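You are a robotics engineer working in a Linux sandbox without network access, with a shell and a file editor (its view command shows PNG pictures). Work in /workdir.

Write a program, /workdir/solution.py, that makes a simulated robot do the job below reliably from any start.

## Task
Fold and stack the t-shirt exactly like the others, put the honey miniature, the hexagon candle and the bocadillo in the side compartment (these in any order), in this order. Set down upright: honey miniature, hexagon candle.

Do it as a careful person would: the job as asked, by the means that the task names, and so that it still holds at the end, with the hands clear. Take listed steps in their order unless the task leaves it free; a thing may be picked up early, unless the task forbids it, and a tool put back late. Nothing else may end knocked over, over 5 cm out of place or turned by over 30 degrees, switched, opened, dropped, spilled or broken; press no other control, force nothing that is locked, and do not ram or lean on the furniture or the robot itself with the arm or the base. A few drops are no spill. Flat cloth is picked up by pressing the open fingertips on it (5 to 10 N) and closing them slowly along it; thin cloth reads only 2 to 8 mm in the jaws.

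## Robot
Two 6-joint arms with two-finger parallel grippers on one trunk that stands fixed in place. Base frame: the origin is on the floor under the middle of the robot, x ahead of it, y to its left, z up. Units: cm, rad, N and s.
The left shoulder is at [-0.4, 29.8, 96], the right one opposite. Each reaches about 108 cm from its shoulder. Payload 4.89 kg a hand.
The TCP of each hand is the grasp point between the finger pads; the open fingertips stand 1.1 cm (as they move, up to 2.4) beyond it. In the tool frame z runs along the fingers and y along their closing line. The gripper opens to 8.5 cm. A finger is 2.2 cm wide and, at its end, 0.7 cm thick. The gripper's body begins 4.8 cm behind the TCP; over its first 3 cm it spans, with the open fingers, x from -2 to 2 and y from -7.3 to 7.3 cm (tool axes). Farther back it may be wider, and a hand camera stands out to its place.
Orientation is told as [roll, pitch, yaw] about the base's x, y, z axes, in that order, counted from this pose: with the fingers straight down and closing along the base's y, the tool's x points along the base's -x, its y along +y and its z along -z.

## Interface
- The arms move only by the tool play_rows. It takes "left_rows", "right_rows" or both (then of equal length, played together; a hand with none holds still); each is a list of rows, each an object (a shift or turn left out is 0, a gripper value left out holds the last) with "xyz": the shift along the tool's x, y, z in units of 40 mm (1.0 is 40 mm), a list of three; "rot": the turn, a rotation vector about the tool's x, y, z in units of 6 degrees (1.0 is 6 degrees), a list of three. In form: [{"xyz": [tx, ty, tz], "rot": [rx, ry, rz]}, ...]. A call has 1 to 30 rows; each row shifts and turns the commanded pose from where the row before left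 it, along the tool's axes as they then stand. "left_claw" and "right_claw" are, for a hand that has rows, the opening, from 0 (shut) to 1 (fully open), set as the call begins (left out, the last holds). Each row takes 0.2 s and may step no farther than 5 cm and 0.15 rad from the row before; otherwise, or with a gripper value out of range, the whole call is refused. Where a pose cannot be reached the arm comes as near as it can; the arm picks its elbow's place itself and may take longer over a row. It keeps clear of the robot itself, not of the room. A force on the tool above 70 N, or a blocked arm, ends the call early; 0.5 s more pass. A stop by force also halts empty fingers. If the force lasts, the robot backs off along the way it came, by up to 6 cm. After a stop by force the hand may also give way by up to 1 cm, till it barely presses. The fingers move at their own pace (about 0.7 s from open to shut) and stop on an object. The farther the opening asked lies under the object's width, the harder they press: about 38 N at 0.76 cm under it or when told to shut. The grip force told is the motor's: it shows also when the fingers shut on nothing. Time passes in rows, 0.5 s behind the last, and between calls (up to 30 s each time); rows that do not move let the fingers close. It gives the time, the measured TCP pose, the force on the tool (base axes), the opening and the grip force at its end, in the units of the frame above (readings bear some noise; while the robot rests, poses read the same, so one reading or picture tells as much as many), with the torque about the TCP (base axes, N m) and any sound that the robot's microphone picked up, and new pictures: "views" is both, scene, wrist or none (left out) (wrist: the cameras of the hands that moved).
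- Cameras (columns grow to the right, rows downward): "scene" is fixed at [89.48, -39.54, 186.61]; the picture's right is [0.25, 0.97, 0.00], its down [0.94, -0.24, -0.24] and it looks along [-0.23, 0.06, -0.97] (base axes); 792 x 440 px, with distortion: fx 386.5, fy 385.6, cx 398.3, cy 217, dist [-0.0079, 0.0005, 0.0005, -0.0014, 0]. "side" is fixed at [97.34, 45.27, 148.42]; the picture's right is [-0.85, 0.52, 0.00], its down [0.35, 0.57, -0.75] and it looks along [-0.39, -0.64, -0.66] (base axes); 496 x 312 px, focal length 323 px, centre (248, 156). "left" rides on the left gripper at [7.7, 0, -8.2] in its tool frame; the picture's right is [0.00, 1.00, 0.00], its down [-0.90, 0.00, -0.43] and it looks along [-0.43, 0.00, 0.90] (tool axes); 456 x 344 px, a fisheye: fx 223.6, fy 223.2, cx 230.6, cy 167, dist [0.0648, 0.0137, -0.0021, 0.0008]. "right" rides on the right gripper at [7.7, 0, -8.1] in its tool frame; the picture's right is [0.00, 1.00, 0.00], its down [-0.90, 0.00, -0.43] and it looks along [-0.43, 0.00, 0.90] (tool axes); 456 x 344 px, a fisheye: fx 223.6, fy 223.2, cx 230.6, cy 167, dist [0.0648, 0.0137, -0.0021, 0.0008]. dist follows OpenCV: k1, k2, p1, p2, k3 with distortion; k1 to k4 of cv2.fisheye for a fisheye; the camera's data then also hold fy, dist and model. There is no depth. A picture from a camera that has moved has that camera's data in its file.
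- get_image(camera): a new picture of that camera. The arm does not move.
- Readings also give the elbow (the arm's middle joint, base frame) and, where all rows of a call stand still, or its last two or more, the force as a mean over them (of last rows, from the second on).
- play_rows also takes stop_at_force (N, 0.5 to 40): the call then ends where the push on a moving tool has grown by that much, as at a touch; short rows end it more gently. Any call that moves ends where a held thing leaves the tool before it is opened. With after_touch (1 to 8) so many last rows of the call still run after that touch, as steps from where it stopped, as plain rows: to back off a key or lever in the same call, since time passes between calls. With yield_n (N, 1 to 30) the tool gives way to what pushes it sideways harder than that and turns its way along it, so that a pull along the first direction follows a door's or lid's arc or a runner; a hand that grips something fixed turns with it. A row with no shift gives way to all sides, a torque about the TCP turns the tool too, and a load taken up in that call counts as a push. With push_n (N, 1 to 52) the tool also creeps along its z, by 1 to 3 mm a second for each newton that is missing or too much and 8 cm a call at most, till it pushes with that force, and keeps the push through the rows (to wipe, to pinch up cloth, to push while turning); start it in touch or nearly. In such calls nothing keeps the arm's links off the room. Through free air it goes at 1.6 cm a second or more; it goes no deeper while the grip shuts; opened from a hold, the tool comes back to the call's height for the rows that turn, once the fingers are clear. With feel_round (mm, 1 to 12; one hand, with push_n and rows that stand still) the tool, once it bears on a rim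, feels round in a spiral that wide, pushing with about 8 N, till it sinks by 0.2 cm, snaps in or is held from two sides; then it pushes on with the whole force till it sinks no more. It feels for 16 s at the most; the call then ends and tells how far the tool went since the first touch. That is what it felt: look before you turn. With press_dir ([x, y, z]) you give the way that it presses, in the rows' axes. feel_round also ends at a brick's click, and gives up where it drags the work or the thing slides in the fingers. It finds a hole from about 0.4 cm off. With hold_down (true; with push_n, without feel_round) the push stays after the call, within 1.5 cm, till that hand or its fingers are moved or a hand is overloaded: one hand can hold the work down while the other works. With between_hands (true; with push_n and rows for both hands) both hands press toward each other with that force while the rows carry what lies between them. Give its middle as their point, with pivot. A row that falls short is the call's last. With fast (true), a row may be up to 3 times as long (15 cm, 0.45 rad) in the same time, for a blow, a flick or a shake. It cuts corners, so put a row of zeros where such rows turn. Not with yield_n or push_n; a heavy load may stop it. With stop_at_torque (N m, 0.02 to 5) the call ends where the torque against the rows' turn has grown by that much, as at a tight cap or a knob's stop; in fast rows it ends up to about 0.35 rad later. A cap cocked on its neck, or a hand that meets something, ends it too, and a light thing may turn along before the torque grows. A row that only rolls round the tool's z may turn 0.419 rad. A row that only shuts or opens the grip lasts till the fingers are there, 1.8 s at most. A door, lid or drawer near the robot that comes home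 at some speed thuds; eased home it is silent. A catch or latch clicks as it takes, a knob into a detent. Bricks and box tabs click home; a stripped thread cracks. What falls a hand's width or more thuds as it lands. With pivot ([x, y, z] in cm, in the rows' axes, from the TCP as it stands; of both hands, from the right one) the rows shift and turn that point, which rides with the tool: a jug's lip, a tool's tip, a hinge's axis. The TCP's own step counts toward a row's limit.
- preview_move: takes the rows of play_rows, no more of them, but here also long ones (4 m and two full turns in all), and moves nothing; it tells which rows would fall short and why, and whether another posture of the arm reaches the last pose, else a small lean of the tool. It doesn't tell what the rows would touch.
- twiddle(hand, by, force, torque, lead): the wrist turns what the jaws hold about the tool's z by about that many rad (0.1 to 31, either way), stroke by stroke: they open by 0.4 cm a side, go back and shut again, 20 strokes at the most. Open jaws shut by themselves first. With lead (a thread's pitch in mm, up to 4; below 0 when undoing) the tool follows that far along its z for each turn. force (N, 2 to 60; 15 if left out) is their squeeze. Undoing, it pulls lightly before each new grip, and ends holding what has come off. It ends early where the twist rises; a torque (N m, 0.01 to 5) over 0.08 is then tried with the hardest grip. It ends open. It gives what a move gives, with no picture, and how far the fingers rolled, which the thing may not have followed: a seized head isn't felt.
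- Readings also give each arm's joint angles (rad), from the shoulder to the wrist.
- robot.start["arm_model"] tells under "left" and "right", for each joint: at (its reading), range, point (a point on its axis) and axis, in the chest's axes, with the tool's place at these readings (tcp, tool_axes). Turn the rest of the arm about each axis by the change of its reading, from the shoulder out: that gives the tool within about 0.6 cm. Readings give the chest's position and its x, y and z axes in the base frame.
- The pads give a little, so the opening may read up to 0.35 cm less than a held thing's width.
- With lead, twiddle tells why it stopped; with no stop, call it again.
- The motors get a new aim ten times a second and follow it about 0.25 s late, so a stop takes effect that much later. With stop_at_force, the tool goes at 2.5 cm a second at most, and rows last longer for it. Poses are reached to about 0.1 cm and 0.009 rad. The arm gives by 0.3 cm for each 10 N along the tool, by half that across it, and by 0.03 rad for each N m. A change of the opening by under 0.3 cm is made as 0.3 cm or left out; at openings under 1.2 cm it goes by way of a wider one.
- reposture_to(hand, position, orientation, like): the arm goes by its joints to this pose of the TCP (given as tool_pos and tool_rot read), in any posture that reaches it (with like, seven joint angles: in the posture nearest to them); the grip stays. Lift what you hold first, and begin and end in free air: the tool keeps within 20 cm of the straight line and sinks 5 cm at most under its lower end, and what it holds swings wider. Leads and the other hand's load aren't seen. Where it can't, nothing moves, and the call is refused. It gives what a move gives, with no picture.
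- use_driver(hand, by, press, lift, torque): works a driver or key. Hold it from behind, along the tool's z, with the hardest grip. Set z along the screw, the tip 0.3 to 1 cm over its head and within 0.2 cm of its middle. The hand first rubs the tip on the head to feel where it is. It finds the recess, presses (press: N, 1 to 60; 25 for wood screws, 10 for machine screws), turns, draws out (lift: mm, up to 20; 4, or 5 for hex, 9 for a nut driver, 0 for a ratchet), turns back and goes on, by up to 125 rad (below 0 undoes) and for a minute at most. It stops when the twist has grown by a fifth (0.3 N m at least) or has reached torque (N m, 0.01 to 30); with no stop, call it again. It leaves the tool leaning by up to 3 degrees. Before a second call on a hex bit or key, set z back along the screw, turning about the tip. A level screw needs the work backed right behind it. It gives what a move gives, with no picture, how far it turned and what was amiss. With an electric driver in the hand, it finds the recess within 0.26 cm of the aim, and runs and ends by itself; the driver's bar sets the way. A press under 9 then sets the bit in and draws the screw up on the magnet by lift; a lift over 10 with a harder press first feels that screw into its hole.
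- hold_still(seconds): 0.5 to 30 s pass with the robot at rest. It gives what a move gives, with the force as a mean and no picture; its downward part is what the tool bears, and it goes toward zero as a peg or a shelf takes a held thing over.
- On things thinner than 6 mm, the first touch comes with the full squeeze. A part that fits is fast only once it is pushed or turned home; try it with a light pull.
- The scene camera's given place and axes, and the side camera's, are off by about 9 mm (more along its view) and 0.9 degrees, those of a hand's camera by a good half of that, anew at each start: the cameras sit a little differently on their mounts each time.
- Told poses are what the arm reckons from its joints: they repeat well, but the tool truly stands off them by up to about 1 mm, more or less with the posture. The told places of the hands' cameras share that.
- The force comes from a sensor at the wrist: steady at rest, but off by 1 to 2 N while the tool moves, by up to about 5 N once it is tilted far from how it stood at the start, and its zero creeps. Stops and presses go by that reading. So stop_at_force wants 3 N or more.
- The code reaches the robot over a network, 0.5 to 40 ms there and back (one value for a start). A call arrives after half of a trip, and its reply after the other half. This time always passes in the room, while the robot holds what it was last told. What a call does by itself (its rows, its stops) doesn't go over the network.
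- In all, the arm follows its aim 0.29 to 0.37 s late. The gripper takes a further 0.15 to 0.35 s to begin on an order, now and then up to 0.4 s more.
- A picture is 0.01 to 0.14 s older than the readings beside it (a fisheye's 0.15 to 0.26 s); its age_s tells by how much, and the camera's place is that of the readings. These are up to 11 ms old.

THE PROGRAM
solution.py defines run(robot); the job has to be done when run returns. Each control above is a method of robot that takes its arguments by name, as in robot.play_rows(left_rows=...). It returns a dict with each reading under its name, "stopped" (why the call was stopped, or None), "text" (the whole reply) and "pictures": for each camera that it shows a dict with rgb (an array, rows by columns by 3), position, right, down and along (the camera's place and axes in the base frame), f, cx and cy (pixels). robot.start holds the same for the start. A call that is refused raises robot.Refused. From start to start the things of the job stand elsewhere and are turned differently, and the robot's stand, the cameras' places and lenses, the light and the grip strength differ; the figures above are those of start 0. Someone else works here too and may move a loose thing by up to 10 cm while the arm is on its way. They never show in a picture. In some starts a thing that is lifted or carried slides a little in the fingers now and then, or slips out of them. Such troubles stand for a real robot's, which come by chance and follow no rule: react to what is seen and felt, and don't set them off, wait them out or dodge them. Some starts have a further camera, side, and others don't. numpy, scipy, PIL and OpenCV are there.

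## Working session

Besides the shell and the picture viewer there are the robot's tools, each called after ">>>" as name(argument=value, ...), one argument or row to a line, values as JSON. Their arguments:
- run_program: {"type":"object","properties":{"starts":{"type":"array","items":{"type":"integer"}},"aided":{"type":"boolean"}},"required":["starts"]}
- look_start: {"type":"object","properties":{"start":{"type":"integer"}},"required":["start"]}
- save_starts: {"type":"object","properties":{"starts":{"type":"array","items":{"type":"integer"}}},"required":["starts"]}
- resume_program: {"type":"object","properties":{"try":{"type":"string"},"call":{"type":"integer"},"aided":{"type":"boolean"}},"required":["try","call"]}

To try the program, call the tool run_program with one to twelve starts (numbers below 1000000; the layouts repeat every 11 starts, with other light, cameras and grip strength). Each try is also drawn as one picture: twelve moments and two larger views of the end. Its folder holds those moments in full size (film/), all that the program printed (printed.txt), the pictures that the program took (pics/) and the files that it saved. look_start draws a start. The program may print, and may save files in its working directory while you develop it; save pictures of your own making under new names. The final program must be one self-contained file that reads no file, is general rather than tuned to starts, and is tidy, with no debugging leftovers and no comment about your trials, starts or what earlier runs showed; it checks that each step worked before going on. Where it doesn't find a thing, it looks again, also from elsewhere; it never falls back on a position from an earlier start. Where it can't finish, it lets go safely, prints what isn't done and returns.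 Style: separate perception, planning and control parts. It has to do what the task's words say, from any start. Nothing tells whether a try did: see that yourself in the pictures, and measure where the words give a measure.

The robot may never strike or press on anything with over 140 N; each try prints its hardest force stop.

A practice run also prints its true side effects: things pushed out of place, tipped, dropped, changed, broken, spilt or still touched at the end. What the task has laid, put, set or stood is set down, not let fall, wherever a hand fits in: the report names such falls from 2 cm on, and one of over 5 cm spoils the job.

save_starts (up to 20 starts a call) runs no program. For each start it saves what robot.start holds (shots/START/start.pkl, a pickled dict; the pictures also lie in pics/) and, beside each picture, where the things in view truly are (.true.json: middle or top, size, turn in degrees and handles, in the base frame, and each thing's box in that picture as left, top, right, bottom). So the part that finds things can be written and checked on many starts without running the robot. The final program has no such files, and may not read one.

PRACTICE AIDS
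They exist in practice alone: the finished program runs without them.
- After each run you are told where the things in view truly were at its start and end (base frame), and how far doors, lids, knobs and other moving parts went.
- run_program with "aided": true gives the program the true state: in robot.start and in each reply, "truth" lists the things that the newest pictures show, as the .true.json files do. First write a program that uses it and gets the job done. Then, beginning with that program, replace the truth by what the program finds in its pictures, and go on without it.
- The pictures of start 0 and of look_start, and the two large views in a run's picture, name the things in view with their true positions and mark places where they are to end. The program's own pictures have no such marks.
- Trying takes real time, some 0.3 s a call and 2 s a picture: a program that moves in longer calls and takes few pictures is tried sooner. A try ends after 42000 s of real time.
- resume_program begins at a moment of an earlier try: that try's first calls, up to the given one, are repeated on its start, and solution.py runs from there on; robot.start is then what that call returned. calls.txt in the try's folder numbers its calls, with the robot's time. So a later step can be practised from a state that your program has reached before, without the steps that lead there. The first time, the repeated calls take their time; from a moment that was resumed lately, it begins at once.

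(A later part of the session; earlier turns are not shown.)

```bash
cd /workdir; cat solution.py; ls; ls dev dev/src; wc -l dev/src/*.py; cat dev/tweak.py; cat dev/harness.py
```

```text
import sys, os, re
sys.path.insert(0, '/workdir/dev')
def run(robot):
    import harness
    m = re.search(r'start(\d+)', os.getcwd())
    harness.run(robot, int(m.group(1)) if m else 0)
dev
pics
runs
shots
solution.py
start0
v
dev:
__pycache__
build.py
cal13.pkl
crop.py
ctl.py
data.py
dry.py
dryall.sh
e1.py
e2.py
e3.py
exp.py
exp10.py
exp11.py
exp12.py
exp5.py
exp8.py
exp9.py
fake.py
fp14.pkl
geo.py
hang.py
harness.py
kin.py
lay.py
layouts.pkl
main.py
mont.py
mot.py
moved.py
raw.py
rep.py
sheet.py
site2.py
site3.py
site_.py
src
src_015
sub.py
t1.py
t10.py
t11.py
t12.py
t13.py
t14.py
t15.py
t16.py
t17.py
t18.py
t19.py
t2.py
t20.py
t21.py
t22.py
t23.py
t24.py
t25.py
t26.py
t27.py
t28.py
t29.py
t3.py
t30.py
t31.py
t32.py
t33.py
t34.py
t35.py
t36.py
t37.py
t38.py
t4.py
t5.py
t6.py
t7.py
t8.py
t9.py
trk.py
tweak.py
world13.pkl

dev/src:
10_head.py
20_geometry.py
30_camera.py
40_layout.py
50_shirt_eyes.py
55_gift_eyes.py
60_planning.py
70_control.py
80_scene.py
85_shirt.py
90_gifts.py
   85 dev/src/10_head.py
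  122 dev/src/20_geometry.py
  103 dev/src/30_camera.py
  149 dev/src/40_layout.py
   88 dev/src/50_shirt_eyes.py
   48 dev/src/55_gift_eyes.py
  298 dev/src/60_planning.py
  141 dev/src/70_control.py
  169 dev/src/80_scene.py
  297 dev/src/85_shirt.py
  115 dev/src/90_gifts.py
 1615 total
import inspect, numpy as np
SNAPS = ('stretch',)
def limit(M, p, latest):
    f = M.ShirtFolder.take_up
    def take_up(self):
        if p.last['clock'] > latest: raise M.Setback('dev limit')
        return f(self)
    M.ShirtFolder.take_up = take_up
def after_stretch(M, caller, action):
    st = M.Arms.stretch
    def stretch(self, *a):
        st(self, *a)
        if any(f.function == caller for f in inspect.stack()[:4]): action(self)
    M.Arms.stretch = stretch
def once(f):
    done = []
    def g(*a):
        if not done: done.append(1); f(*a)
    return g
def gift_only(M, p, hover=True):
    def fold(self):
        if hover:
            hand, q = M.loose_pinch(M.sleeve_grip(self.scene.find_shirt()), self.scene.hamper)
            self.arms.go({hand: q + M.UP * 14}, {hand: q + M.UP * 9}, pace=M.BRISK, jaws=4); p.get_image(hand, 'hover')
        if self.working_place is not None: self.mover.bring(self.working_place, 2.5)
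        self.on_pile = True; return True
    M.ShirtFolder.fold = fold
def apply(M, start, p):
    if start >= 1000: gift_only(M, p); return
"""dev only: runs main.run with logging and picture capture"""
import sys, time, pickle, inspect, traceback, numpy as np, importlib, os
np.set_printoptions(precision=2, suppress=True, linewidth=220)
def short(v):
    if type(v).__name__ == 'Frame': return f'F({v.origin[0]:.1f},{v.origin[1]:.1f},{np.degrees(v.angle)%360:.1f})'
    if type(v).__name__ == 'GiftKind': return v.name[:5]
    if isinstance(v, np.ndarray): return str(v) if v.size < 13 else f'arr{v.shape}'
    if isinstance(v, (float, np.floating)): return f'{v:.3g}'
    if isinstance(v, dict): return '{' + ' '.join(f'{k[0]}:{short(x)}' for k, x in v.items()) + '}'
    if isinstance(v, (list, tuple)): return '(' + ' '.join(short(x) for x in v[:8]) + ')'
    return str(v) if v is None or isinstance(v, (int, str, bool, np.bool_)) else type(v).__name__
class Proxy:
    def __init__(s, robot, M):
        s.r = robot; s.M = M; s.Refused = robot.Refused; s.start = {k: v for k, v in robot.start.items() if k != 'truth'}; s.last = robot.start
        s.f = open('log.txt', 'a'); s.t0 = time.time(); s.calls = 0; s.n = 0; s.scene = None; s.save = True
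    def say(s, *a): print(f"#{s.calls} [{s.last['clock']:.0f}s r{time.time()-s.t0:.0f}]", *a, file=s.f, flush=True)
    def state(s): return ' '.join(f"{h[0].upper()}{np.array(s.last[h+'_tool_pos'])} F{np.round(s.last[h+'_force'],1)} w{s.last[h+'_width']}" for h in ('left', 'right'))
    def where(s):
        names = [f.f_code.co_name for f, _ in traceback.walk_stack(None) if f.f_code.co_filename.endswith('main.py')]
        return next((n for n in names if n not in ('camera', 'look', '<listcomp>', '_play', 'attempt', 'go', 'move', 'carry', 'set_jaws', 'travel')), '').strip('_')
    def play_rows(s, **k):
        try: s.last = r = s.r.play_rows(**k); s.calls += 1
        except s.Refused as e: s.say('  !! REFUSED', s.where(), str(e)[:150]); raise
        bad = [l for l in r['text'].split('\n') if 'out of reach' in l or 'short' in l or 'would meet' in l]
        if bad: s.say('  !!', s.where(), bad[0][:220])
        if r['stopped']: s.say('  !!' if 'stop_at_force' not in k else '  touch', s.where(), r['stopped'][:110], s.state())
        w = s.where()
        if w in ('press', 'stretch', 'grasp') or any(k.get(h+'_claw') == 0 for h in ('left', 'right')): s.say('    ', w, s.state(), *([f"g{r['left_grip_force']}/{r['right_grip_force']}"] if w == 'grasp' else []))
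        return {k: v for k, v in r.items() if k != 'truth'}
    def hold_still(s, **k):
        s.last = r = s.r.hold_still(**k); s.calls += 1; s.say('   hold', s.state()); return {k: v for k, v in r.items() if k != 'truth'}
    def get_image(s, camera, tag=None):
        r = s.r.get_image(camera=camera); s.calls += 1; sc = s.scene
        if s.save:
            d = {'pic': r['pictures'][camera], 'truth': r.get('truth'), 'error': sc and sc.errors.get(camera), 'state': {k: v for k, v in s.last.items() if k not in ('pictures', 'text', 'truth')}}
            if sc and sc.pile_in_hamper: d['pile'] = (sc.pile.origin, sc.pile.angle); d['pile_z'] = sc.pile_z; d['table'] = sc.table
            pickle.dump(d, open(f'{s.n:03d}{tag or s.where()}_{camera}.pkl', 'wb')); s.n += 1
        return {k: v for k, v in r.items() if k != 'truth'}
    def extra(s, tag):
        for c in ('scene', 'side'):
            if c in s.start['pictures']: s.get_image(c, tag)
def instrument(M, p, snaps=()):
    def wrap_fn(owner, name, show_args=False):
        f = getattr(owner, name)
        def g(*a, **k):
            if owner is not M: p.say('>', name)
            if name == 'survey': p.scene = a[0]
            t = time.process_time()
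            try: r = f(*a, **k)
            except M.Setback as e: p.say('< SETBACK', name, e, p.state()); raise
            if owner is M: p.say('  ', name, short(r), f'cpu{time.process_time()-t:.1f}')
            else: p.say('<', name, short(r), p.state())
            if name in snaps: p.extra('after_' + name.strip('_'))
            return r
        setattr(owner, name, g)
    for n in 'spot_pile calibrate fit_pile fit_hamper spot_gifts spot_loose_cloth sleeve_grip protruding_grip loose_pinch lowest_point catch_pose fit_collar shoulder_pinches judge_fold fit_gift working_place'.split(): wrap_fn(M, n)
    for c, names in ((M.Scene, 'survey find_shirt'), (M.HamperMover, '_slide'), (M.ShirtFolder, 'take_up _catch_lowest _change_hands lay_out check_lay take_shoulders lay_double fold_sides _pat check_fold put_down'), (M.GiftPacker, '_carry')):
        for n in names.split(): wrap_fn(c, n)
    st = M.Arms.stretch
    def stretch(self, *a):
        st(self, *a); p.say('   span', round(self.span(), 1))
        if 'stretch' in snaps: p.extra('stretch_' + inspect.stack()[1].function)
    M.Arms.stretch = stretch
def run(robot, start):
    import main as M, tweak
    p = Proxy(robot, M); tweak.apply(M, start, p); instrument(M, p, tweak.SNAPS)
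    try: M.run(p)
    except Exception: p.say(traceback.format_exc()); print('CRASH')
    p.extra('end'); p.say('end')
```

```bash
cd /workdir/dev; cat src/10_head.py src/20_geometry.py src/30_camera.py src/40_layout.py
```

```text
"""Fold a t-shirt onto its pile in a gift hamper, then put three gifts into the hamper's side compartment.

The shirt is hung from a sleeve, stretched along its diagonal and dragged out flat, which lays the
shoulders bare. Held by the shoulders it is laid double on the pile, then lifted along one side line
and laid down again so that both sides fold under. The gifts follow one by one.

Parts: geometry, perception, planning, control, and the job itself. Units: cm, rad, N.
A pose is [x, y, z, yaw, lean_x, lean_y] of the shut fingertips; the lean is the way they point.
"""
from collections import namedtuple
from itertools import product

import cv2
import numpy as np
from scipy import ndimage
from scipy.optimize import least_squares
from scipy.spatial.transform import Rotation

HANDS = ("left", "right")
OTHER = {"left": "right", "right": "left"}
SIDE = {"left": 1, "right": -1}
ARM_BASE = {"left": np.array([6.0, 42.0, 96.0]), "right": np.array([6.0, -42.0, 96.0])}
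FINGERS_DOWN = np.diag([-1.0, 1.0, -1.0])
TIP = 2.45                                  # shut fingertips beyond the TCP
OPEN = 8.5
CAMERA_MOUNT = np.array([7.7, 0.0, -8.15])  # in the tool frame
UP = np.array([0.0, 0.0, 1.0, 0.0, 0.0, 0.0])

TABLE_Z = 74.5
RIM_Z = TABLE_Z + 3.6
HAMPER_FLOOR_Z = TABLE_Z + 0.6
BOARD_Z = TABLE_Z + 0.8
HAMPER_SIZE = (36.0, 28.0)
DIVIDER_X = 7.9                             # from the hamper's middle toward the side compartment
COMPARTMENT_X = 12.7
PILE_HALF = (9.45, 11.3)
LOGO_DEPTH = 0.5                            # a folded shirt's top sags this far below its edges
LOGO_AT = np.array([-0.2, -0.85])           # the chest print, from the middle of a folded shirt
NECK_Y = 44.0                               # shirt frame: the hem lies at y = 0
CHEST_Y = 32.0
GOOD_COLLAR = 0.45                          # mean misfit of a shoulder line that lies flat
SHOULDER_X = 14.5
SHOULDER_JAWS = 3.0
DIAGONAL = {"right": np.array([-22.6, 34.1]), "left": np.array([15.4, 3.1])}    # a sleeve's tip and the far hem corner
HANG_SKEW = 0.588                           # how far askew the shirt hangs from its diagonal
CATCH_Z = 105.5                             # where the hanging shirt's lowest point is seen and caught best
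LAY_RUN = 29.0                              # how far the hands travel as they lay it out
FIRM_CLOTH = 0.13                           # jaw openings: a firm pinch of cloth, and more than cloth can be
THICKEST_CLOTH = 1.6


def regular_polygon(radius, corners):
    angles = np.arange(corners) * 2 * np.pi / corners
    return radius * np.c_[np.cos(angles), np.sin(angles)]


# A gift's outline is that of its top; the jaws close along its y, where it is `width` wide.
# Its sign tells yellow (+1) from red (-1); its favour makes up for corners that blur in a picture.
GiftKind = namedtuple("GiftKind", "name sign outline symmetry width height favour")
GIFT_KINDS = (
    GiftKind("honey miniature", 1, regular_polygon(1.95, 36), 0.0, 4.2, 5.7, 0.0),
    GiftKind("hexagon candle", 1, regular_polygon(2.08, 6), np.pi / 3, 3.6, 5.0, 0.08),
    GiftKind("bocadillo", -1, np.array([(-2.5, -1.7), (2.5, -1.7), (2.5, 1.7), (-2.5, 1.7)]), np.pi, 3.4, 2.6, 0.0),
)
Gift = namedtuple("Gift", "kind place angle score")
Spot = namedtuple("Spot", "sign place")
Footprint = namedtuple("Footprint", "middle outline")
Grip = namedtuple("Grip", "place inward on_sleeve")     # where to take up the loose shirt

# Longest shift and turn in a row, and over how many rows corners are rounded off.
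Pace = namedtuple("Pace", "step turn smooth")
BRISK = Pace(11, 0.35, 2)
PLAIN = Pace(4.8, 0.14, 1)
SWAYLESS = Pace(7, 0.25, 5.5)
LOWERING = Pace(3.3, 0.14, 1.7)
LAYING = Pace(2.6, 0.2, 1.5)
CARRYING = Pace(4, 0.3, 2)
SLIDING = Pace(1.6, 0.04, 4)
FEELING = Pace(0.3, 0.14, 1)


class Setback(Exception):
    """A step did not work out; the job may take another run at it."""


# ======================================================================================
# Geometry
# ======================================================================================

def unit(v):
    v = np.asarray(v, float)
    return v / max(np.linalg.norm(v), 1e-9)


def heading(angle):
    return np.array([np.cos(angle), np.sin(angle)])


def azimuth(v):
    return float(np.arctan2(v[1], v[0]))


def wrap(angle, period=2 * np.pi):
    return (angle + period / 2) % period - period / 2


def distance(a, b):
    """Distance in plan."""
    return float(np.hypot(a[0] - b[0], a[1] - b[1]))


def shift(xy, z=0.0):
    """A pure shift, to be added to a pose."""
    return np.array([xy[0], xy[1], z, 0.0, 0.0, 0.0])


def rectangle(half_x, half_y):
    return np.array([(-half_x, -half_y), (half_x, -half_y), (half_x, half_y), (-half_x, half_y)])


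def along_outline(polygon, spacing):
    """Points along a closed polygon, and the outward normal at each (for a counter-clockwise one)."""
    points, normals = [], []
    for a, b in zip(polygon, np.roll(polygon, -1, 0)):
        count = max(1, int(round(np.linalg.norm(b - a) / spacing)))
        points += [a + (b - a) * (i + 0.5) / count for i in range(count)]
        normals += [unit([b[1] - a[1], a[0] - b[0]])] * count
    return np.array(points), np.array(normals)


def outside(polygon, points):
    """Signed distance of points from a convex polygon, positive outside."""
    points = np.asarray(points, float)
    edges = np.roll(polygon, -1, 0) - polygon
    lengths = np.linalg.norm(edges, axis=1)
    tangents = edges / lengths[:, None]
    normals = np.c_[tangents[:, 1], -tangents[:, 0]]
    normals *= np.sign(((polygon - polygon.mean(0)) * normals).sum(1))[:, None]
    across = points @ normals.T - (polygon * normals).sum(1)
    along = points @ tangents.T - (polygon * tangents).sum(1)
    gap = np.hypot(across, along - np.clip(along, 0, lengths)).min(-1)
    return np.where(across.max(-1) > 0, gap, -gap)


def convex_hull(points, tolerance=0.0):
    hull = cv2.convexHull(np.asarray(points, np.float32))
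    return cv2.approxPolyDP(hull, max(tolerance, 1e-3), True)[:, 0].astype(float)


class Frame:
    """A place and heading in plan. For a shirt lying face up, y runs from hem to collar."""

    def __init__(self, origin, angle):
        self.origin = np.array(origin[:2], float)
        self.angle = float(angle)
        self.x, self.y = heading(angle - np.pi / 2), heading(angle)

    def __call__(self, points):
        return self.origin + np.asarray(points, float) @ np.array([self.x, self.y])

    def local(self, points):
        return (np.asarray(points, float)[..., :2] - self.origin) @ np.array([self.x, self.y]).T

    def moved(self, x=0.0, y=0.0, turn=0.0):
        return Frame(self((x, y)), self.angle + turn)


BASE_FRAME = Frame((0, 0), np.pi / 2)


def pose(xy, z, yaw, lean=0.0, toward=None):
    return np.r_[xy[0], xy[1], z, yaw, lean * heading(yaw if toward is None else toward)]


def tool_axes(p):
    lean, yaw = (cv2.Rodrigues(np.array(v, float))[0] for v in ([p[5], -p[4], 0], [0, 0, p[3]]))
    return lean @ yaw @ FINGERS_DOWN


def tcp_of(p):
    axes = tool_axes(p)
    return p[:3] - axes[:, 2] * TIP, axes


def pose_of(position, roll_pitch_yaw, near_yaw):
    axes = Rotation.from_euler("xyz", roll_pitch_yaw).as_matrix() @ FINGERS_DOWN
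    z = axes[:, 2]
    lean = unit(z[:2]) * np.arccos(np.clip(-z[2], -1, 1))
    upright = Rotation.from_rotvec([-lean[1], lean[0], 0]).as_matrix() @ axes @ FINGERS_DOWN
    return np.r_[position + z * TIP, near_yaw + wrap(azimuth(upright[:, 0]) - near_yaw), lean]


def hamper_outline(hamper):
    return hamper(rectangle(*np.array(HAMPER_SIZE) / 2))


def finger_retreat(width):
    """How far the fingertips draw back as they open to this width."""
    return 1.35 * (width / OPEN) ** 2.4


def top_edge(x):
    """Height of a flat shirt's upper outline (collar, shoulder, sleeve) over its hem."""
    return np.interp(np.abs(x), [0, 2.5, 5.1, 7, 10, 15, 20, 24.5],
                     [43.2, 43.25, NECK_Y, 42.6, 41.3, 39.1, 35.4, 31.5])


# ======================================================================================
# Perception
# ======================================================================================

class Camera:
    """One picture with its camera model. `error` is the mount's turn and shift in the camera's own axes."""

    def __init__(self, picture, error=None):
        self.picture = picture
        self.rgb = picture["rgb"]
        self.axes = np.array([picture["right"], picture["down"], picture["along"]], float)
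        self.position = np.array(picture["position"], float)
        if error is not None:
            self.position = self.position + error[3:] @ self.axes
            self.axes = Rotation.from_rotvec(error[:3]).as_matrix() @ self.axes
        self.focal = np.array([picture["f"], picture.get("fy", picture["f"])], float)
        self.centre = np.array([picture["cx"], picture["cy"]], float)
        self.fisheye = picture.get("model") == "fisheye"
        self.dist = np.array(picture.get("dist", [0] * 5), float)

    def _bend(self, angle):
        return angle * np.polyval(np.r_[self.dist[3::-1], 1], angle * angle)

    def project(self, points):
        q = (np.asarray(points, float) - self.position) @ self.axes.T
        if self.fisheye:
            radius = np.hypot(q[..., 0], q[..., 1]) + 1e-9
            flat = q[..., :2] * (self._bend(np.minimum(np.arctan2(radius, q[..., 2]), 1.6)) / radius)[..., None]
        else:
            x, y = np.moveaxis(q[..., :2] / np.maximum(q[..., 2:], 1e-3), -1, 0)
            k1, k2, p1, p2, k3 = self.dist
            r2 = np.minimum(x * x + y * y, 4)
            gain = 1 + r2 * (k1 + r2 * (k2 + r2 * k3))
            flat = np.stack([x * gain + 2 * p1 * x * y + p2 * (r2 + 2 * x * x),
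                             y * gain + p1 * (r2 + 2 * y * y) + 2 * p2 * x * y], -1)
        return flat * self.focal + self.centre

    def rays(self, pixels):
        """Unit view directions through pixels of a hand's (fisheye) camera."""
        flat = (np.asarray(pixels, float) - self.centre) / self.focal
        radius = np.linalg.norm(flat, axis=-1, keepdims=True) + 1e-9
        angles = np.linspace(0, 1.6, 400)
        angle = np.interp(radius, self._bend(angles), angles)
        return np.concatenate([flat / radius * np.sin(angle), np.cos(angle)], -1) @ self.axes

    def behind_fingers(self, points):
        """Which points the open gripper hides from the camera that rides on it."""
        right, down, along = np.moveaxis((points - self.position) @ self.axes.T, -1, 0)
        to_fingers = (CAMERA_MOUNT[0] - 1.1) / np.maximum(0.9 * down + 0.43 * along, 1e-6)
        y, z = np.abs(right * to_fingers), CAMERA_MOUNT[2] + (0.9 * along - 0.43 * down) * to_fingers
        return self.fisheye & ((z < 1.4) & (y > np.clip(3.8 + 0.3 * z, 2.7, 4)) & (y < 6.3 - z) | (z < -6))

    def colours(self):
        """Log colour: differences between its channels hardly change with light and shade."""
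        return np.log(cv2.GaussianBlur(self.rgb.astype(np.float32), (0, 0), 0.7) + 12)


class PlanView:
    """A picture redrawn as a map of the level plane at height z, over a box in a frame."""

    def __init__(self, camera, frame, box, z, cell):
        self.frame, self.cell, self.corner = frame, cell, np.array([box[0], box[2]], float)
        self.grid = np.stack(np.meshgrid(np.arange(box[0], box[1], cell), np.arange(box[2], box[3], cell),
                                         indexing="ij"), -1)
        points = np.dstack([frame(self.grid), np.full(self.grid.shape[:2], z)])
        pixels = camera.project(points).astype(np.float32)
        rows, columns = camera.rgb.shape[:2]
        self.seen = ((pixels >= 1) & (pixels <= (columns - 2, rows - 2))).all(-1) & ~camera.behind_fingers(points)
        colours = cv2.remap(camera.colours(), pixels[..., 0], pixels[..., 1], cv2.INTER_LINEAR,
                            borderMode=cv2.BORDER_REPLICATE)
        red, green, blue = np.moveaxis(colours, -1, 0)
        self.yellowness = np.where(self.seen, 2 * green - red - blue, 0)
        self.warmth = np.where(self.seen, red - blue, 0)
        self.greenness = np.where(self.seen, green - red, -0.3)
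        self.brightness = (red + green) / 2

    def sample(self, field, points):
        index = np.moveaxis((np.asarray(points) - self.corner) / self.cell, -1, 0)
        return ndimage.map_coordinates(field, index, order=1, mode="nearest")

    def blur(self, field, sigma):
        return cv2.GaussianBlur(field.astype(np.float32), (0, 0), sigma / self.cell)

    def disc(self, radius):
        size = 2 * int(round(radius / self.cell)) + 1
        return cv2.getStructuringElement(cv2.MORPH_ELLIPSE, (size, size))

    def opened(self, mask, radius):
        return cv2.morphologyEx(mask.astype(np.uint8), cv2.MORPH_OPEN, self.disc(radius)) > 0

    def closed(self, mask, radius):
        return cv2.morphologyEx(mask.astype(np.uint8), cv2.MORPH_CLOSE, self.disc(radius)) > 0

    def blobs(self, mask, least_area):
        """Connected parts of a mask, the largest first."""
        labels, count = ndimage.label(mask)
        areas = np.bincount(labels.ravel(), minlength=count + 1)[1:] * self.cell ** 2
        return [labels == i + 1 for i in np.argsort(-areas) if areas[i] >= least_area]

    def signed_distance(self, mask):
        return (ndimage.distance_transform_edt(~mask) - ndimage.distance_transform_edt(mask)) * self.cell


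ROOM_BOX = (15, 155, -125, 115)
CLOTH_YELLOW = 0.4                          # yellowness: cloth about 0.7, wood 0.1, floor tiles -0.3
GLARE = np.log(235 + 12)                    # a brightness at which colours wash out


def best_placement(cost, start, spans, steps, rounds=3):
    """Grid search of cost(rows of [x, y, turn]) round a start, finer with each round."""
    best, spans, steps = np.array(start, float), np.array(spans, float), np.array(steps, float)
    for _ in range(rounds):
        ranges = [np.arange(-round(span / step), round(span / step) + 1) * step for span, step in zip(spans, steps)]
        trials = best + np.stack(np.meshgrid(*ranges), -1).reshape(-1, 3)
        costs = cost(trials)
        best = trials[costs.argmin()]
        spans, steps = steps * (spans > 0), steps / 3
    return best, float(costs.min())


def placed(points, placements):
    """Template points under each of the placements [x, y, turn]."""
    cos, sin = np.cos(placements[:, 2:]), np.sin(placements[:, 2:])
    return np.stack([placements[:, :1] + cos * points[:, 0] - sin * points[:, 1],
                     placements[:, 1:2] + sin * points[:, 0] + cos * points[:, 1]], -1)


def cloth_mask(view):
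    """Where the view shows shirt cloth; the threshold settles midway between cloth and surroundings."""
    values, level = view.yellowness[view.seen], CLOTH_YELLOW
    for _ in range(4):
        if min((values > level).sum(), (values <= level).sum()) < 20:
            break
        level = np.clip((np.median(values[values > level]) + np.percentile(values[values <= level], 70)) / 2, 0.3, 0.5)
    return ndimage.binary_fill_holes(view.yellowness > level)


def find_logo(view, cloth):
    """Middle of the round green print on the chest (in the view's frame), or None."""
    inner = ndimage.distance_transform_edt(cloth) * view.cell > 2.0
    if not inner.any():
        return None

    def drop(field):
        return view.blur(field * cloth, 3) / np.maximum(view.blur(cloth, 3), 1e-3) - field

    darker = drop(view.brightness)
    ring = np.clip(np.minimum(darker, drop(view.warmth)), 0, 0.25) * cloth
    response = np.where(inner, view.blur(ring, 1.6), 0)
    if response.max() < 0.045:
        return None
    disc = np.clip(np.minimum(darker, drop(view.warmth + view.greenness)) - 0.03, 0, 0.1)
    centre = view.grid.reshape(-1, 2)[response.argmax()]
    for _ in range(4):
        weight = disc * (np.linalg.norm(view.grid - centre, axis=-1) < 3.1)
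        if weight.any():
            centre = np.average(view.grid.reshape(-1, 2), 0, weight.ravel())
    return centre


def spot_pile(cameras):
    """Rough place of the pile: the most rectangular patch of cloth that has a logo in its middle."""
    found = []
    for camera in cameras:
        view = PlanView(camera, BASE_FRAME, ROOM_BOX, TABLE_Z + 4, 0.4)
        for blob in view.blobs(view.opened(ndimage.binary_fill_holes(view.yellowness > CLOTH_YELLOW), 1), 280):
            centre, sides, _ = cv2.minAreaRect(view.grid[blob].astype(np.float32))
            misfit = np.abs(np.sort(sides) - 2 * np.array(PILE_HALF)).sum()
            gaps = 1 - blob.sum() * view.cell ** 2 / np.prod(sides)
            logo = find_logo(view, blob) if misfit < 9 and gaps < 0.25 else None
            if logo is not None and distance(logo, centre) < 4.5:
                found.append((misfit + 30 * gaps, tuple(logo)))
    return np.array(min(found)[1]) if found else None


def logo_point(camera, near, z):
    """Where a picture shows the logo of the cloth near a place, taken to lie at height z; or None."""
    view = PlanView(camera, Frame(near, np.pi / 2), (-12, 12, -12, 12), z, 0.15)
    centre = find_logo(view, ndimage.binary_fill_holes(view.yellowness > CLOTH_YELLOW))
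    return None if centre is None else np.r_[view.frame(centre), z]


def calibrate(pictures, near, spread):
    """Mount error of a hand's camera, and the place of the pile's logo (known within `spread`), from pictures of it."""
    sightings = []
    for picture in pictures:
        camera = Camera(picture)
        point = logo_point(camera, near, near[2])
        if point is not None:
            sightings.append((picture, camera.project(point)))
    if len(sightings) < 4:
        return None

    def residuals(x):
        misses = [(Camera(picture, x[:6]).project(x[6:]) - pixel) / 0.4 for picture, pixel in sightings]
        return np.concatenate(misses + [x[:3] / 0.007, x[3:6] / 0.4, (x[6:] - near) / spread])

    fit = least_squares(residuals, np.r_[np.zeros(6), near], loss="soft_l1", f_scale=2, x_scale=[0.01] * 3 + [1] * 6)
    return fit.x[:6], fit.x[6:]


def folded_outline():
    right = [(7.6, -10.7), (8.5, -9.6), (9.25, 8.6), (5.1, 11.0), (2.5, 10.2)]
    return np.array(right + [(-x, y) for x, y in right[::-1]])


def fit_pile(camera, logo):
    """Frame of the pile's top shirt, whose logo is known in space; and the misfit of its outline."""
    view = PlanView(camera, Frame(logo, np.pi / 2), (-20, 20, -20, 20), logo[2] - 0.4, 0.2)
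    gap = view.signed_distance(view.opened(cloth_mask(view), 0.6))
    outline = along_outline(folded_outline(), 0.8)[0] - LOGO_AT

    def cost(placements):
        return np.minimum(np.abs(view.sample(gap, placed(outline, placements))), 1.5).mean(1)

    turn = best_placement(cost, (0, 0, 0), (0, 0, np.pi), (1, 1, 0.03), 1)[0]
    best, misfit = best_placement(cost, turn, (0.4, 0.4, 0.06), (0.2, 0.2, 0.02))
    return Frame(logo, np.pi / 2 + best[2]).moved(*-LOGO_AT), misfit


def fit_hamper(camera, guesses, reach=3.0, turn=0.12):
    """Frame of the hamper (x toward the side compartment) by its light rim and divider; and their contrast."""
    half_x, half_y = np.array(HAMPER_SIZE) / 2 - 0.4
    across = np.arange(-half_y + 1, half_y, 0.7)
    rim = np.vstack([along_outline(rectangle(half_x, half_y), 0.7)[0], np.c_[np.full_like(across, DIVIDER_X), across]])
    fits = []
    for guess in guesses:
        extent = 24 + reach
        view = PlanView(camera, guess, (-extent, extent, -extent, extent), RIM_Z, 0.15)
        ridge = np.clip(view.blur(view.brightness, 0.25) - view.blur(view.brightness, 0.8), -0.08, 0.08) * view.seen
        best, cost = best_placement(lambda p: -view.sample(ridge, placed(rim, p)).mean(1),
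                                    (0, 0, 0), (reach, reach, turn), (0.45, 0.45, 0.03))
        fits.append((guess.moved(*best), -cost))
    return max(fits, key=lambda fit: fit[1])


def find_table(cameras, inside):
    """Outline of the table top: wood in some picture, and in none a gap through which the floor shows."""
    wood = floor = False
    for camera in cameras:
        view = PlanView(camera, BASE_FRAME, ROOM_BOX, TABLE_Z, 0.7)
        steep = np.linalg.norm(view.grid - camera.position[:2], axis=-1) < 1.7 * (camera.position[2] - TABLE_Z)
        telling = steep & (view.warmth > 0.4)
        wood = wood | telling & (view.yellowness > -0.04)
        floor = floor | view.opened(telling & (view.yellowness < -0.15), 0.7)
    top = ndimage.binary_fill_holes(wood & ~view.closed(floor, 2))
    for blob in view.blobs(view.opened(top, 5), 1500):
        if view.sample(blob.astype(float), np.array([inside[:2]]))[0] > 0.5:
            return convex_hull(view.grid[blob], 1.0)
    return None
```

```bash
cd /workdir/dev; cat src/50_shirt_eyes.py src/55_gift_eyes.py
```

```text
def spot_loose_cloth(cameras, table, pile):
    """Rough place of the shirt wherever it lies on the table beside the pile, or None."""
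    votes = 0
    for camera in cameras:
        view = PlanView(camera, BASE_FRAME, ROOM_BOX, TABLE_Z + 3, 1.0)
        offset = np.linalg.norm(view.grid - camera.position[:2], axis=-1)
        steepness = np.cos(np.arctan2(offset, camera.position[2] - TABLE_Z))
        votes = votes + view.opened(view.yellowness > CLOTH_YELLOW, 3) * steepness ** 3
    free = (outside(table, view.grid) < 8) & (outside(pile(rectangle(*PILE_HALF)), view.grid) > 5)
    votes = view.blur(votes * free, 5)
    return view.grid.reshape(-1, 2)[votes.argmax()] if votes.max() > 0.15 else None


def cloth_footprint(cameras, near, pile):
    """Outline of the loose cloth near a place, as far as all pictures agree that it covers the table; or None."""
    cloth, seen = True, False
    for camera in cameras:
        view = PlanView(camera, Frame(near, np.pi / 2), (-42, 42, -42, 42), TABLE_Z + 0.4, 0.25)
        hidden = ~view.seen | (view.warmth < 0.25)
        cloth = cloth & (cloth_mask(view) | hidden | (view.brightness > GLARE))
        seen = seen | ~hidden
    places = view.frame(view.grid)
    blobs = view.blobs(view.opened(cloth & seen & (outside(pile(rectangle(*PILE_HALF)), places) > 2), 0.6), 60)
    if not blobs:
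        return None
    blob = min(blobs, key=lambda b: np.linalg.norm(view.grid[b], axis=1).min())
    return Footprint(places[blob].mean(0), places[blob & ~ndimage.binary_erosion(blob)])


def hanging_cloth(cameras, grip):
    """Points of the shirt that hangs from a grip: what looks like cloth from every side."""
    cell = 0.4
    across, heights = np.arange(-16, 16, cell), np.arange(-10, 30, cell)
    points = np.r_[grip[:2], CATCH_Z] + np.stack(np.meshgrid(across, across, heights, indexing="ij"), -1)
    solid = np.ones(points.shape[:3], bool)
    for camera in cameras:
        red, green, blue = np.moveaxis(camera.colours(), -1, 0)
        glaring = camera.rgb[..., :2].min(-1) > 225
        cloth = ndimage.binary_closing(ndimage.binary_opening(
            (2 * green - red - blue > 0.25) & (green - red < 0.03) | glaring, np.ones((3, 3))), np.ones((3, 3)))
        pixels = camera.project(points[solid])
        solid[solid] = ndimage.map_coordinates(cloth.astype(np.uint8), pixels.T[::-1], order=0) > 0
    labels, count = ndimage.label(solid, np.ones((3, 3, 3)))
    if count == 0:
        return None
    cloth = points[labels == np.bincount(labels[solid]).argmax()]
    return cloth if len(cloth) * cell ** 3 > 8 else None


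def lowest_point(cloth):
    bottom = cloth[cloth[:, 2] < cloth[:, 2].min() + 0.9]
    lowest = bottom[bottom[:, 2] < bottom[:, 2].min() + 0.1]
    seed = lowest[np.linalg.norm(lowest - np.median(lowest, 0), axis=1).argmin()]
    return np.r_[bottom[np.linalg.norm(bottom - seed, axis=1) < 2.5, :2].mean(0), seed[2]]


def fit_collar(camera, expected, pile):
    """Frame of a shirt laid out near the expected one, by its shoulder line; its misfit; and whether it lies face up."""
    view = PlanView(camera, expected.moved(y=42), (-36, 36, -36, 24), TABLE_Z + 0.3, 0.2)
    cloth = view.opened(cloth_mask(view), 0.4)
    gap = view.signed_distance(cloth)
    xs = np.r_[np.arange(-17, 17.1, 1.0), np.arange(-7, 7.1, 1.0)]
    edge = np.c_[xs, top_edge(xs) - 42]
    body = np.array([(x, y) for x in (-12, -6, 0, 6, 12) for y in (-5, -11)] + [(0, -17)])

    def cost(placements):
        return (np.minimum(np.abs(view.sample(gap, placed(edge, placements))), 1.5).mean(1)
                + np.clip(view.sample(gap, placed(body, placements)) + 1, 0, 3).mean(1))

    best, misfit = best_placement(cost, (0, 0, 0), (12, 12, 0.64), (0.8, 0.8, 0.08))
    shirt, places = view.frame.moved(*best).moved(y=-42), view.frame(view.grid)
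    chest = (shirt if misfit < GOOD_COLLAR else expected)((0, CHEST_Y))
    near = (np.linalg.norm(places - chest, axis=-1) < 11) & (outside(pile(rectangle(*PILE_HALF)), places) > 0)
    logo = find_logo(view, cloth & near)
    return shirt, misfit, logo is not None and distance(view.frame(logo), chest) < 7


def judge_fold(camera, pile, top):
    """How far the cloth sticks out past the pile's edges, and how far its logo lies from the one beneath."""
    view = PlanView(camera, pile, (-24, 24, -24, 24), top + 1.5, 0.2)
    cloth = view.opened(cloth_mask(view), 0.4)
    blobs = view.blobs(cloth, 200)
    logo = logo_point(camera, pile(LOGO_AT), top + 2.5)
    if not blobs or logo is None:
        return np.inf, np.inf
    return float((np.abs(view.grid[blobs[0]]) - PILE_HALF).max()), distance(logo, pile(LOGO_AT))


def gift_sightings(camera, sign):
    """Places of small yellow (sign +1) or red (-1) patches that stand out against wood or slate."""
    z = TABLE_Z + 4 + sign
    extent = 0.85 * (camera.position[2] - z)
    view = PlanView(camera, Frame(camera.position, np.pi / 2), (-extent, extent, -extent, extent), z, 0.25)
    mask = view.yellowness > 0.33 if sign > 0 else view.closed(view.yellowness < -0.15, 0.5)
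    return [view.frame(view.grid[blob].mean(0))
            for blob in view.blobs(view.opened(ndimage.binary_fill_holes(mask), 0.9), 5)
            if blob.sum() * view.cell ** 2 < 45
            and np.median(view.yellowness[np.abs(view.signed_distance(blob) - 1.1) < 0.4]) > -0.12]


def spot_gifts(cameras, table, pile):
    """Rough places of the gifts. Each must show in two pictures, since the lamp's glare hides some and feigns others."""
    spots = []
    for sign in (1, -1):
        groups = []
        for place in (place for camera in cameras for place in gift_sightings(camera, sign)):
            if outside(table, place) < -1 and outside(pile(rectangle(*PILE_HALF)), place) > 2.5:
                group = next((group for group in groups if distance(np.mean(group, 0), place) < 2.8), None)
                if group is None:
                    groups.append([place])
                else:
                    group.append(place)
        spots += [Spot(sign, np.mean(group, 0)) for group in sorted(groups, key=len, reverse=True) if len(group) > 1]
    return spots


def fit_gift(camera, sign, near, floor):
    """The gift standing near a place, by the outline of its top in a picture from straight above; or None."""
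    fits = []
    for kind in GIFT_KINDS:
        if kind.sign != sign:
            continue
        view = PlanView(camera, Frame(near, np.pi / 2), (-8, 8, -8, 8), floor + kind.height, 0.1)
        colour = np.clip(sign * (view.yellowness - 0.12), 0, 0.4)
        points, normals = along_outline(kind.outline, 0.3)

        def cost(placements):
            inner, outer = (view.sample(colour, placed(points + normals * d, placements)) for d in (-0.22, 0.22))
            return -(inner - outer).mean(1) / 0.4

        best, score = best_placement(cost, (0, 0, 0), (3, 3, kind.symmetry / 2), (0.25, 0.25, 0.13))
        fits.append(Gift(kind, view.frame(best[:2]), best[2], kind.favour - score))
    best = max(fits, key=lambda gift: gift.score)
    return best if best.score > 0.3 else None
```

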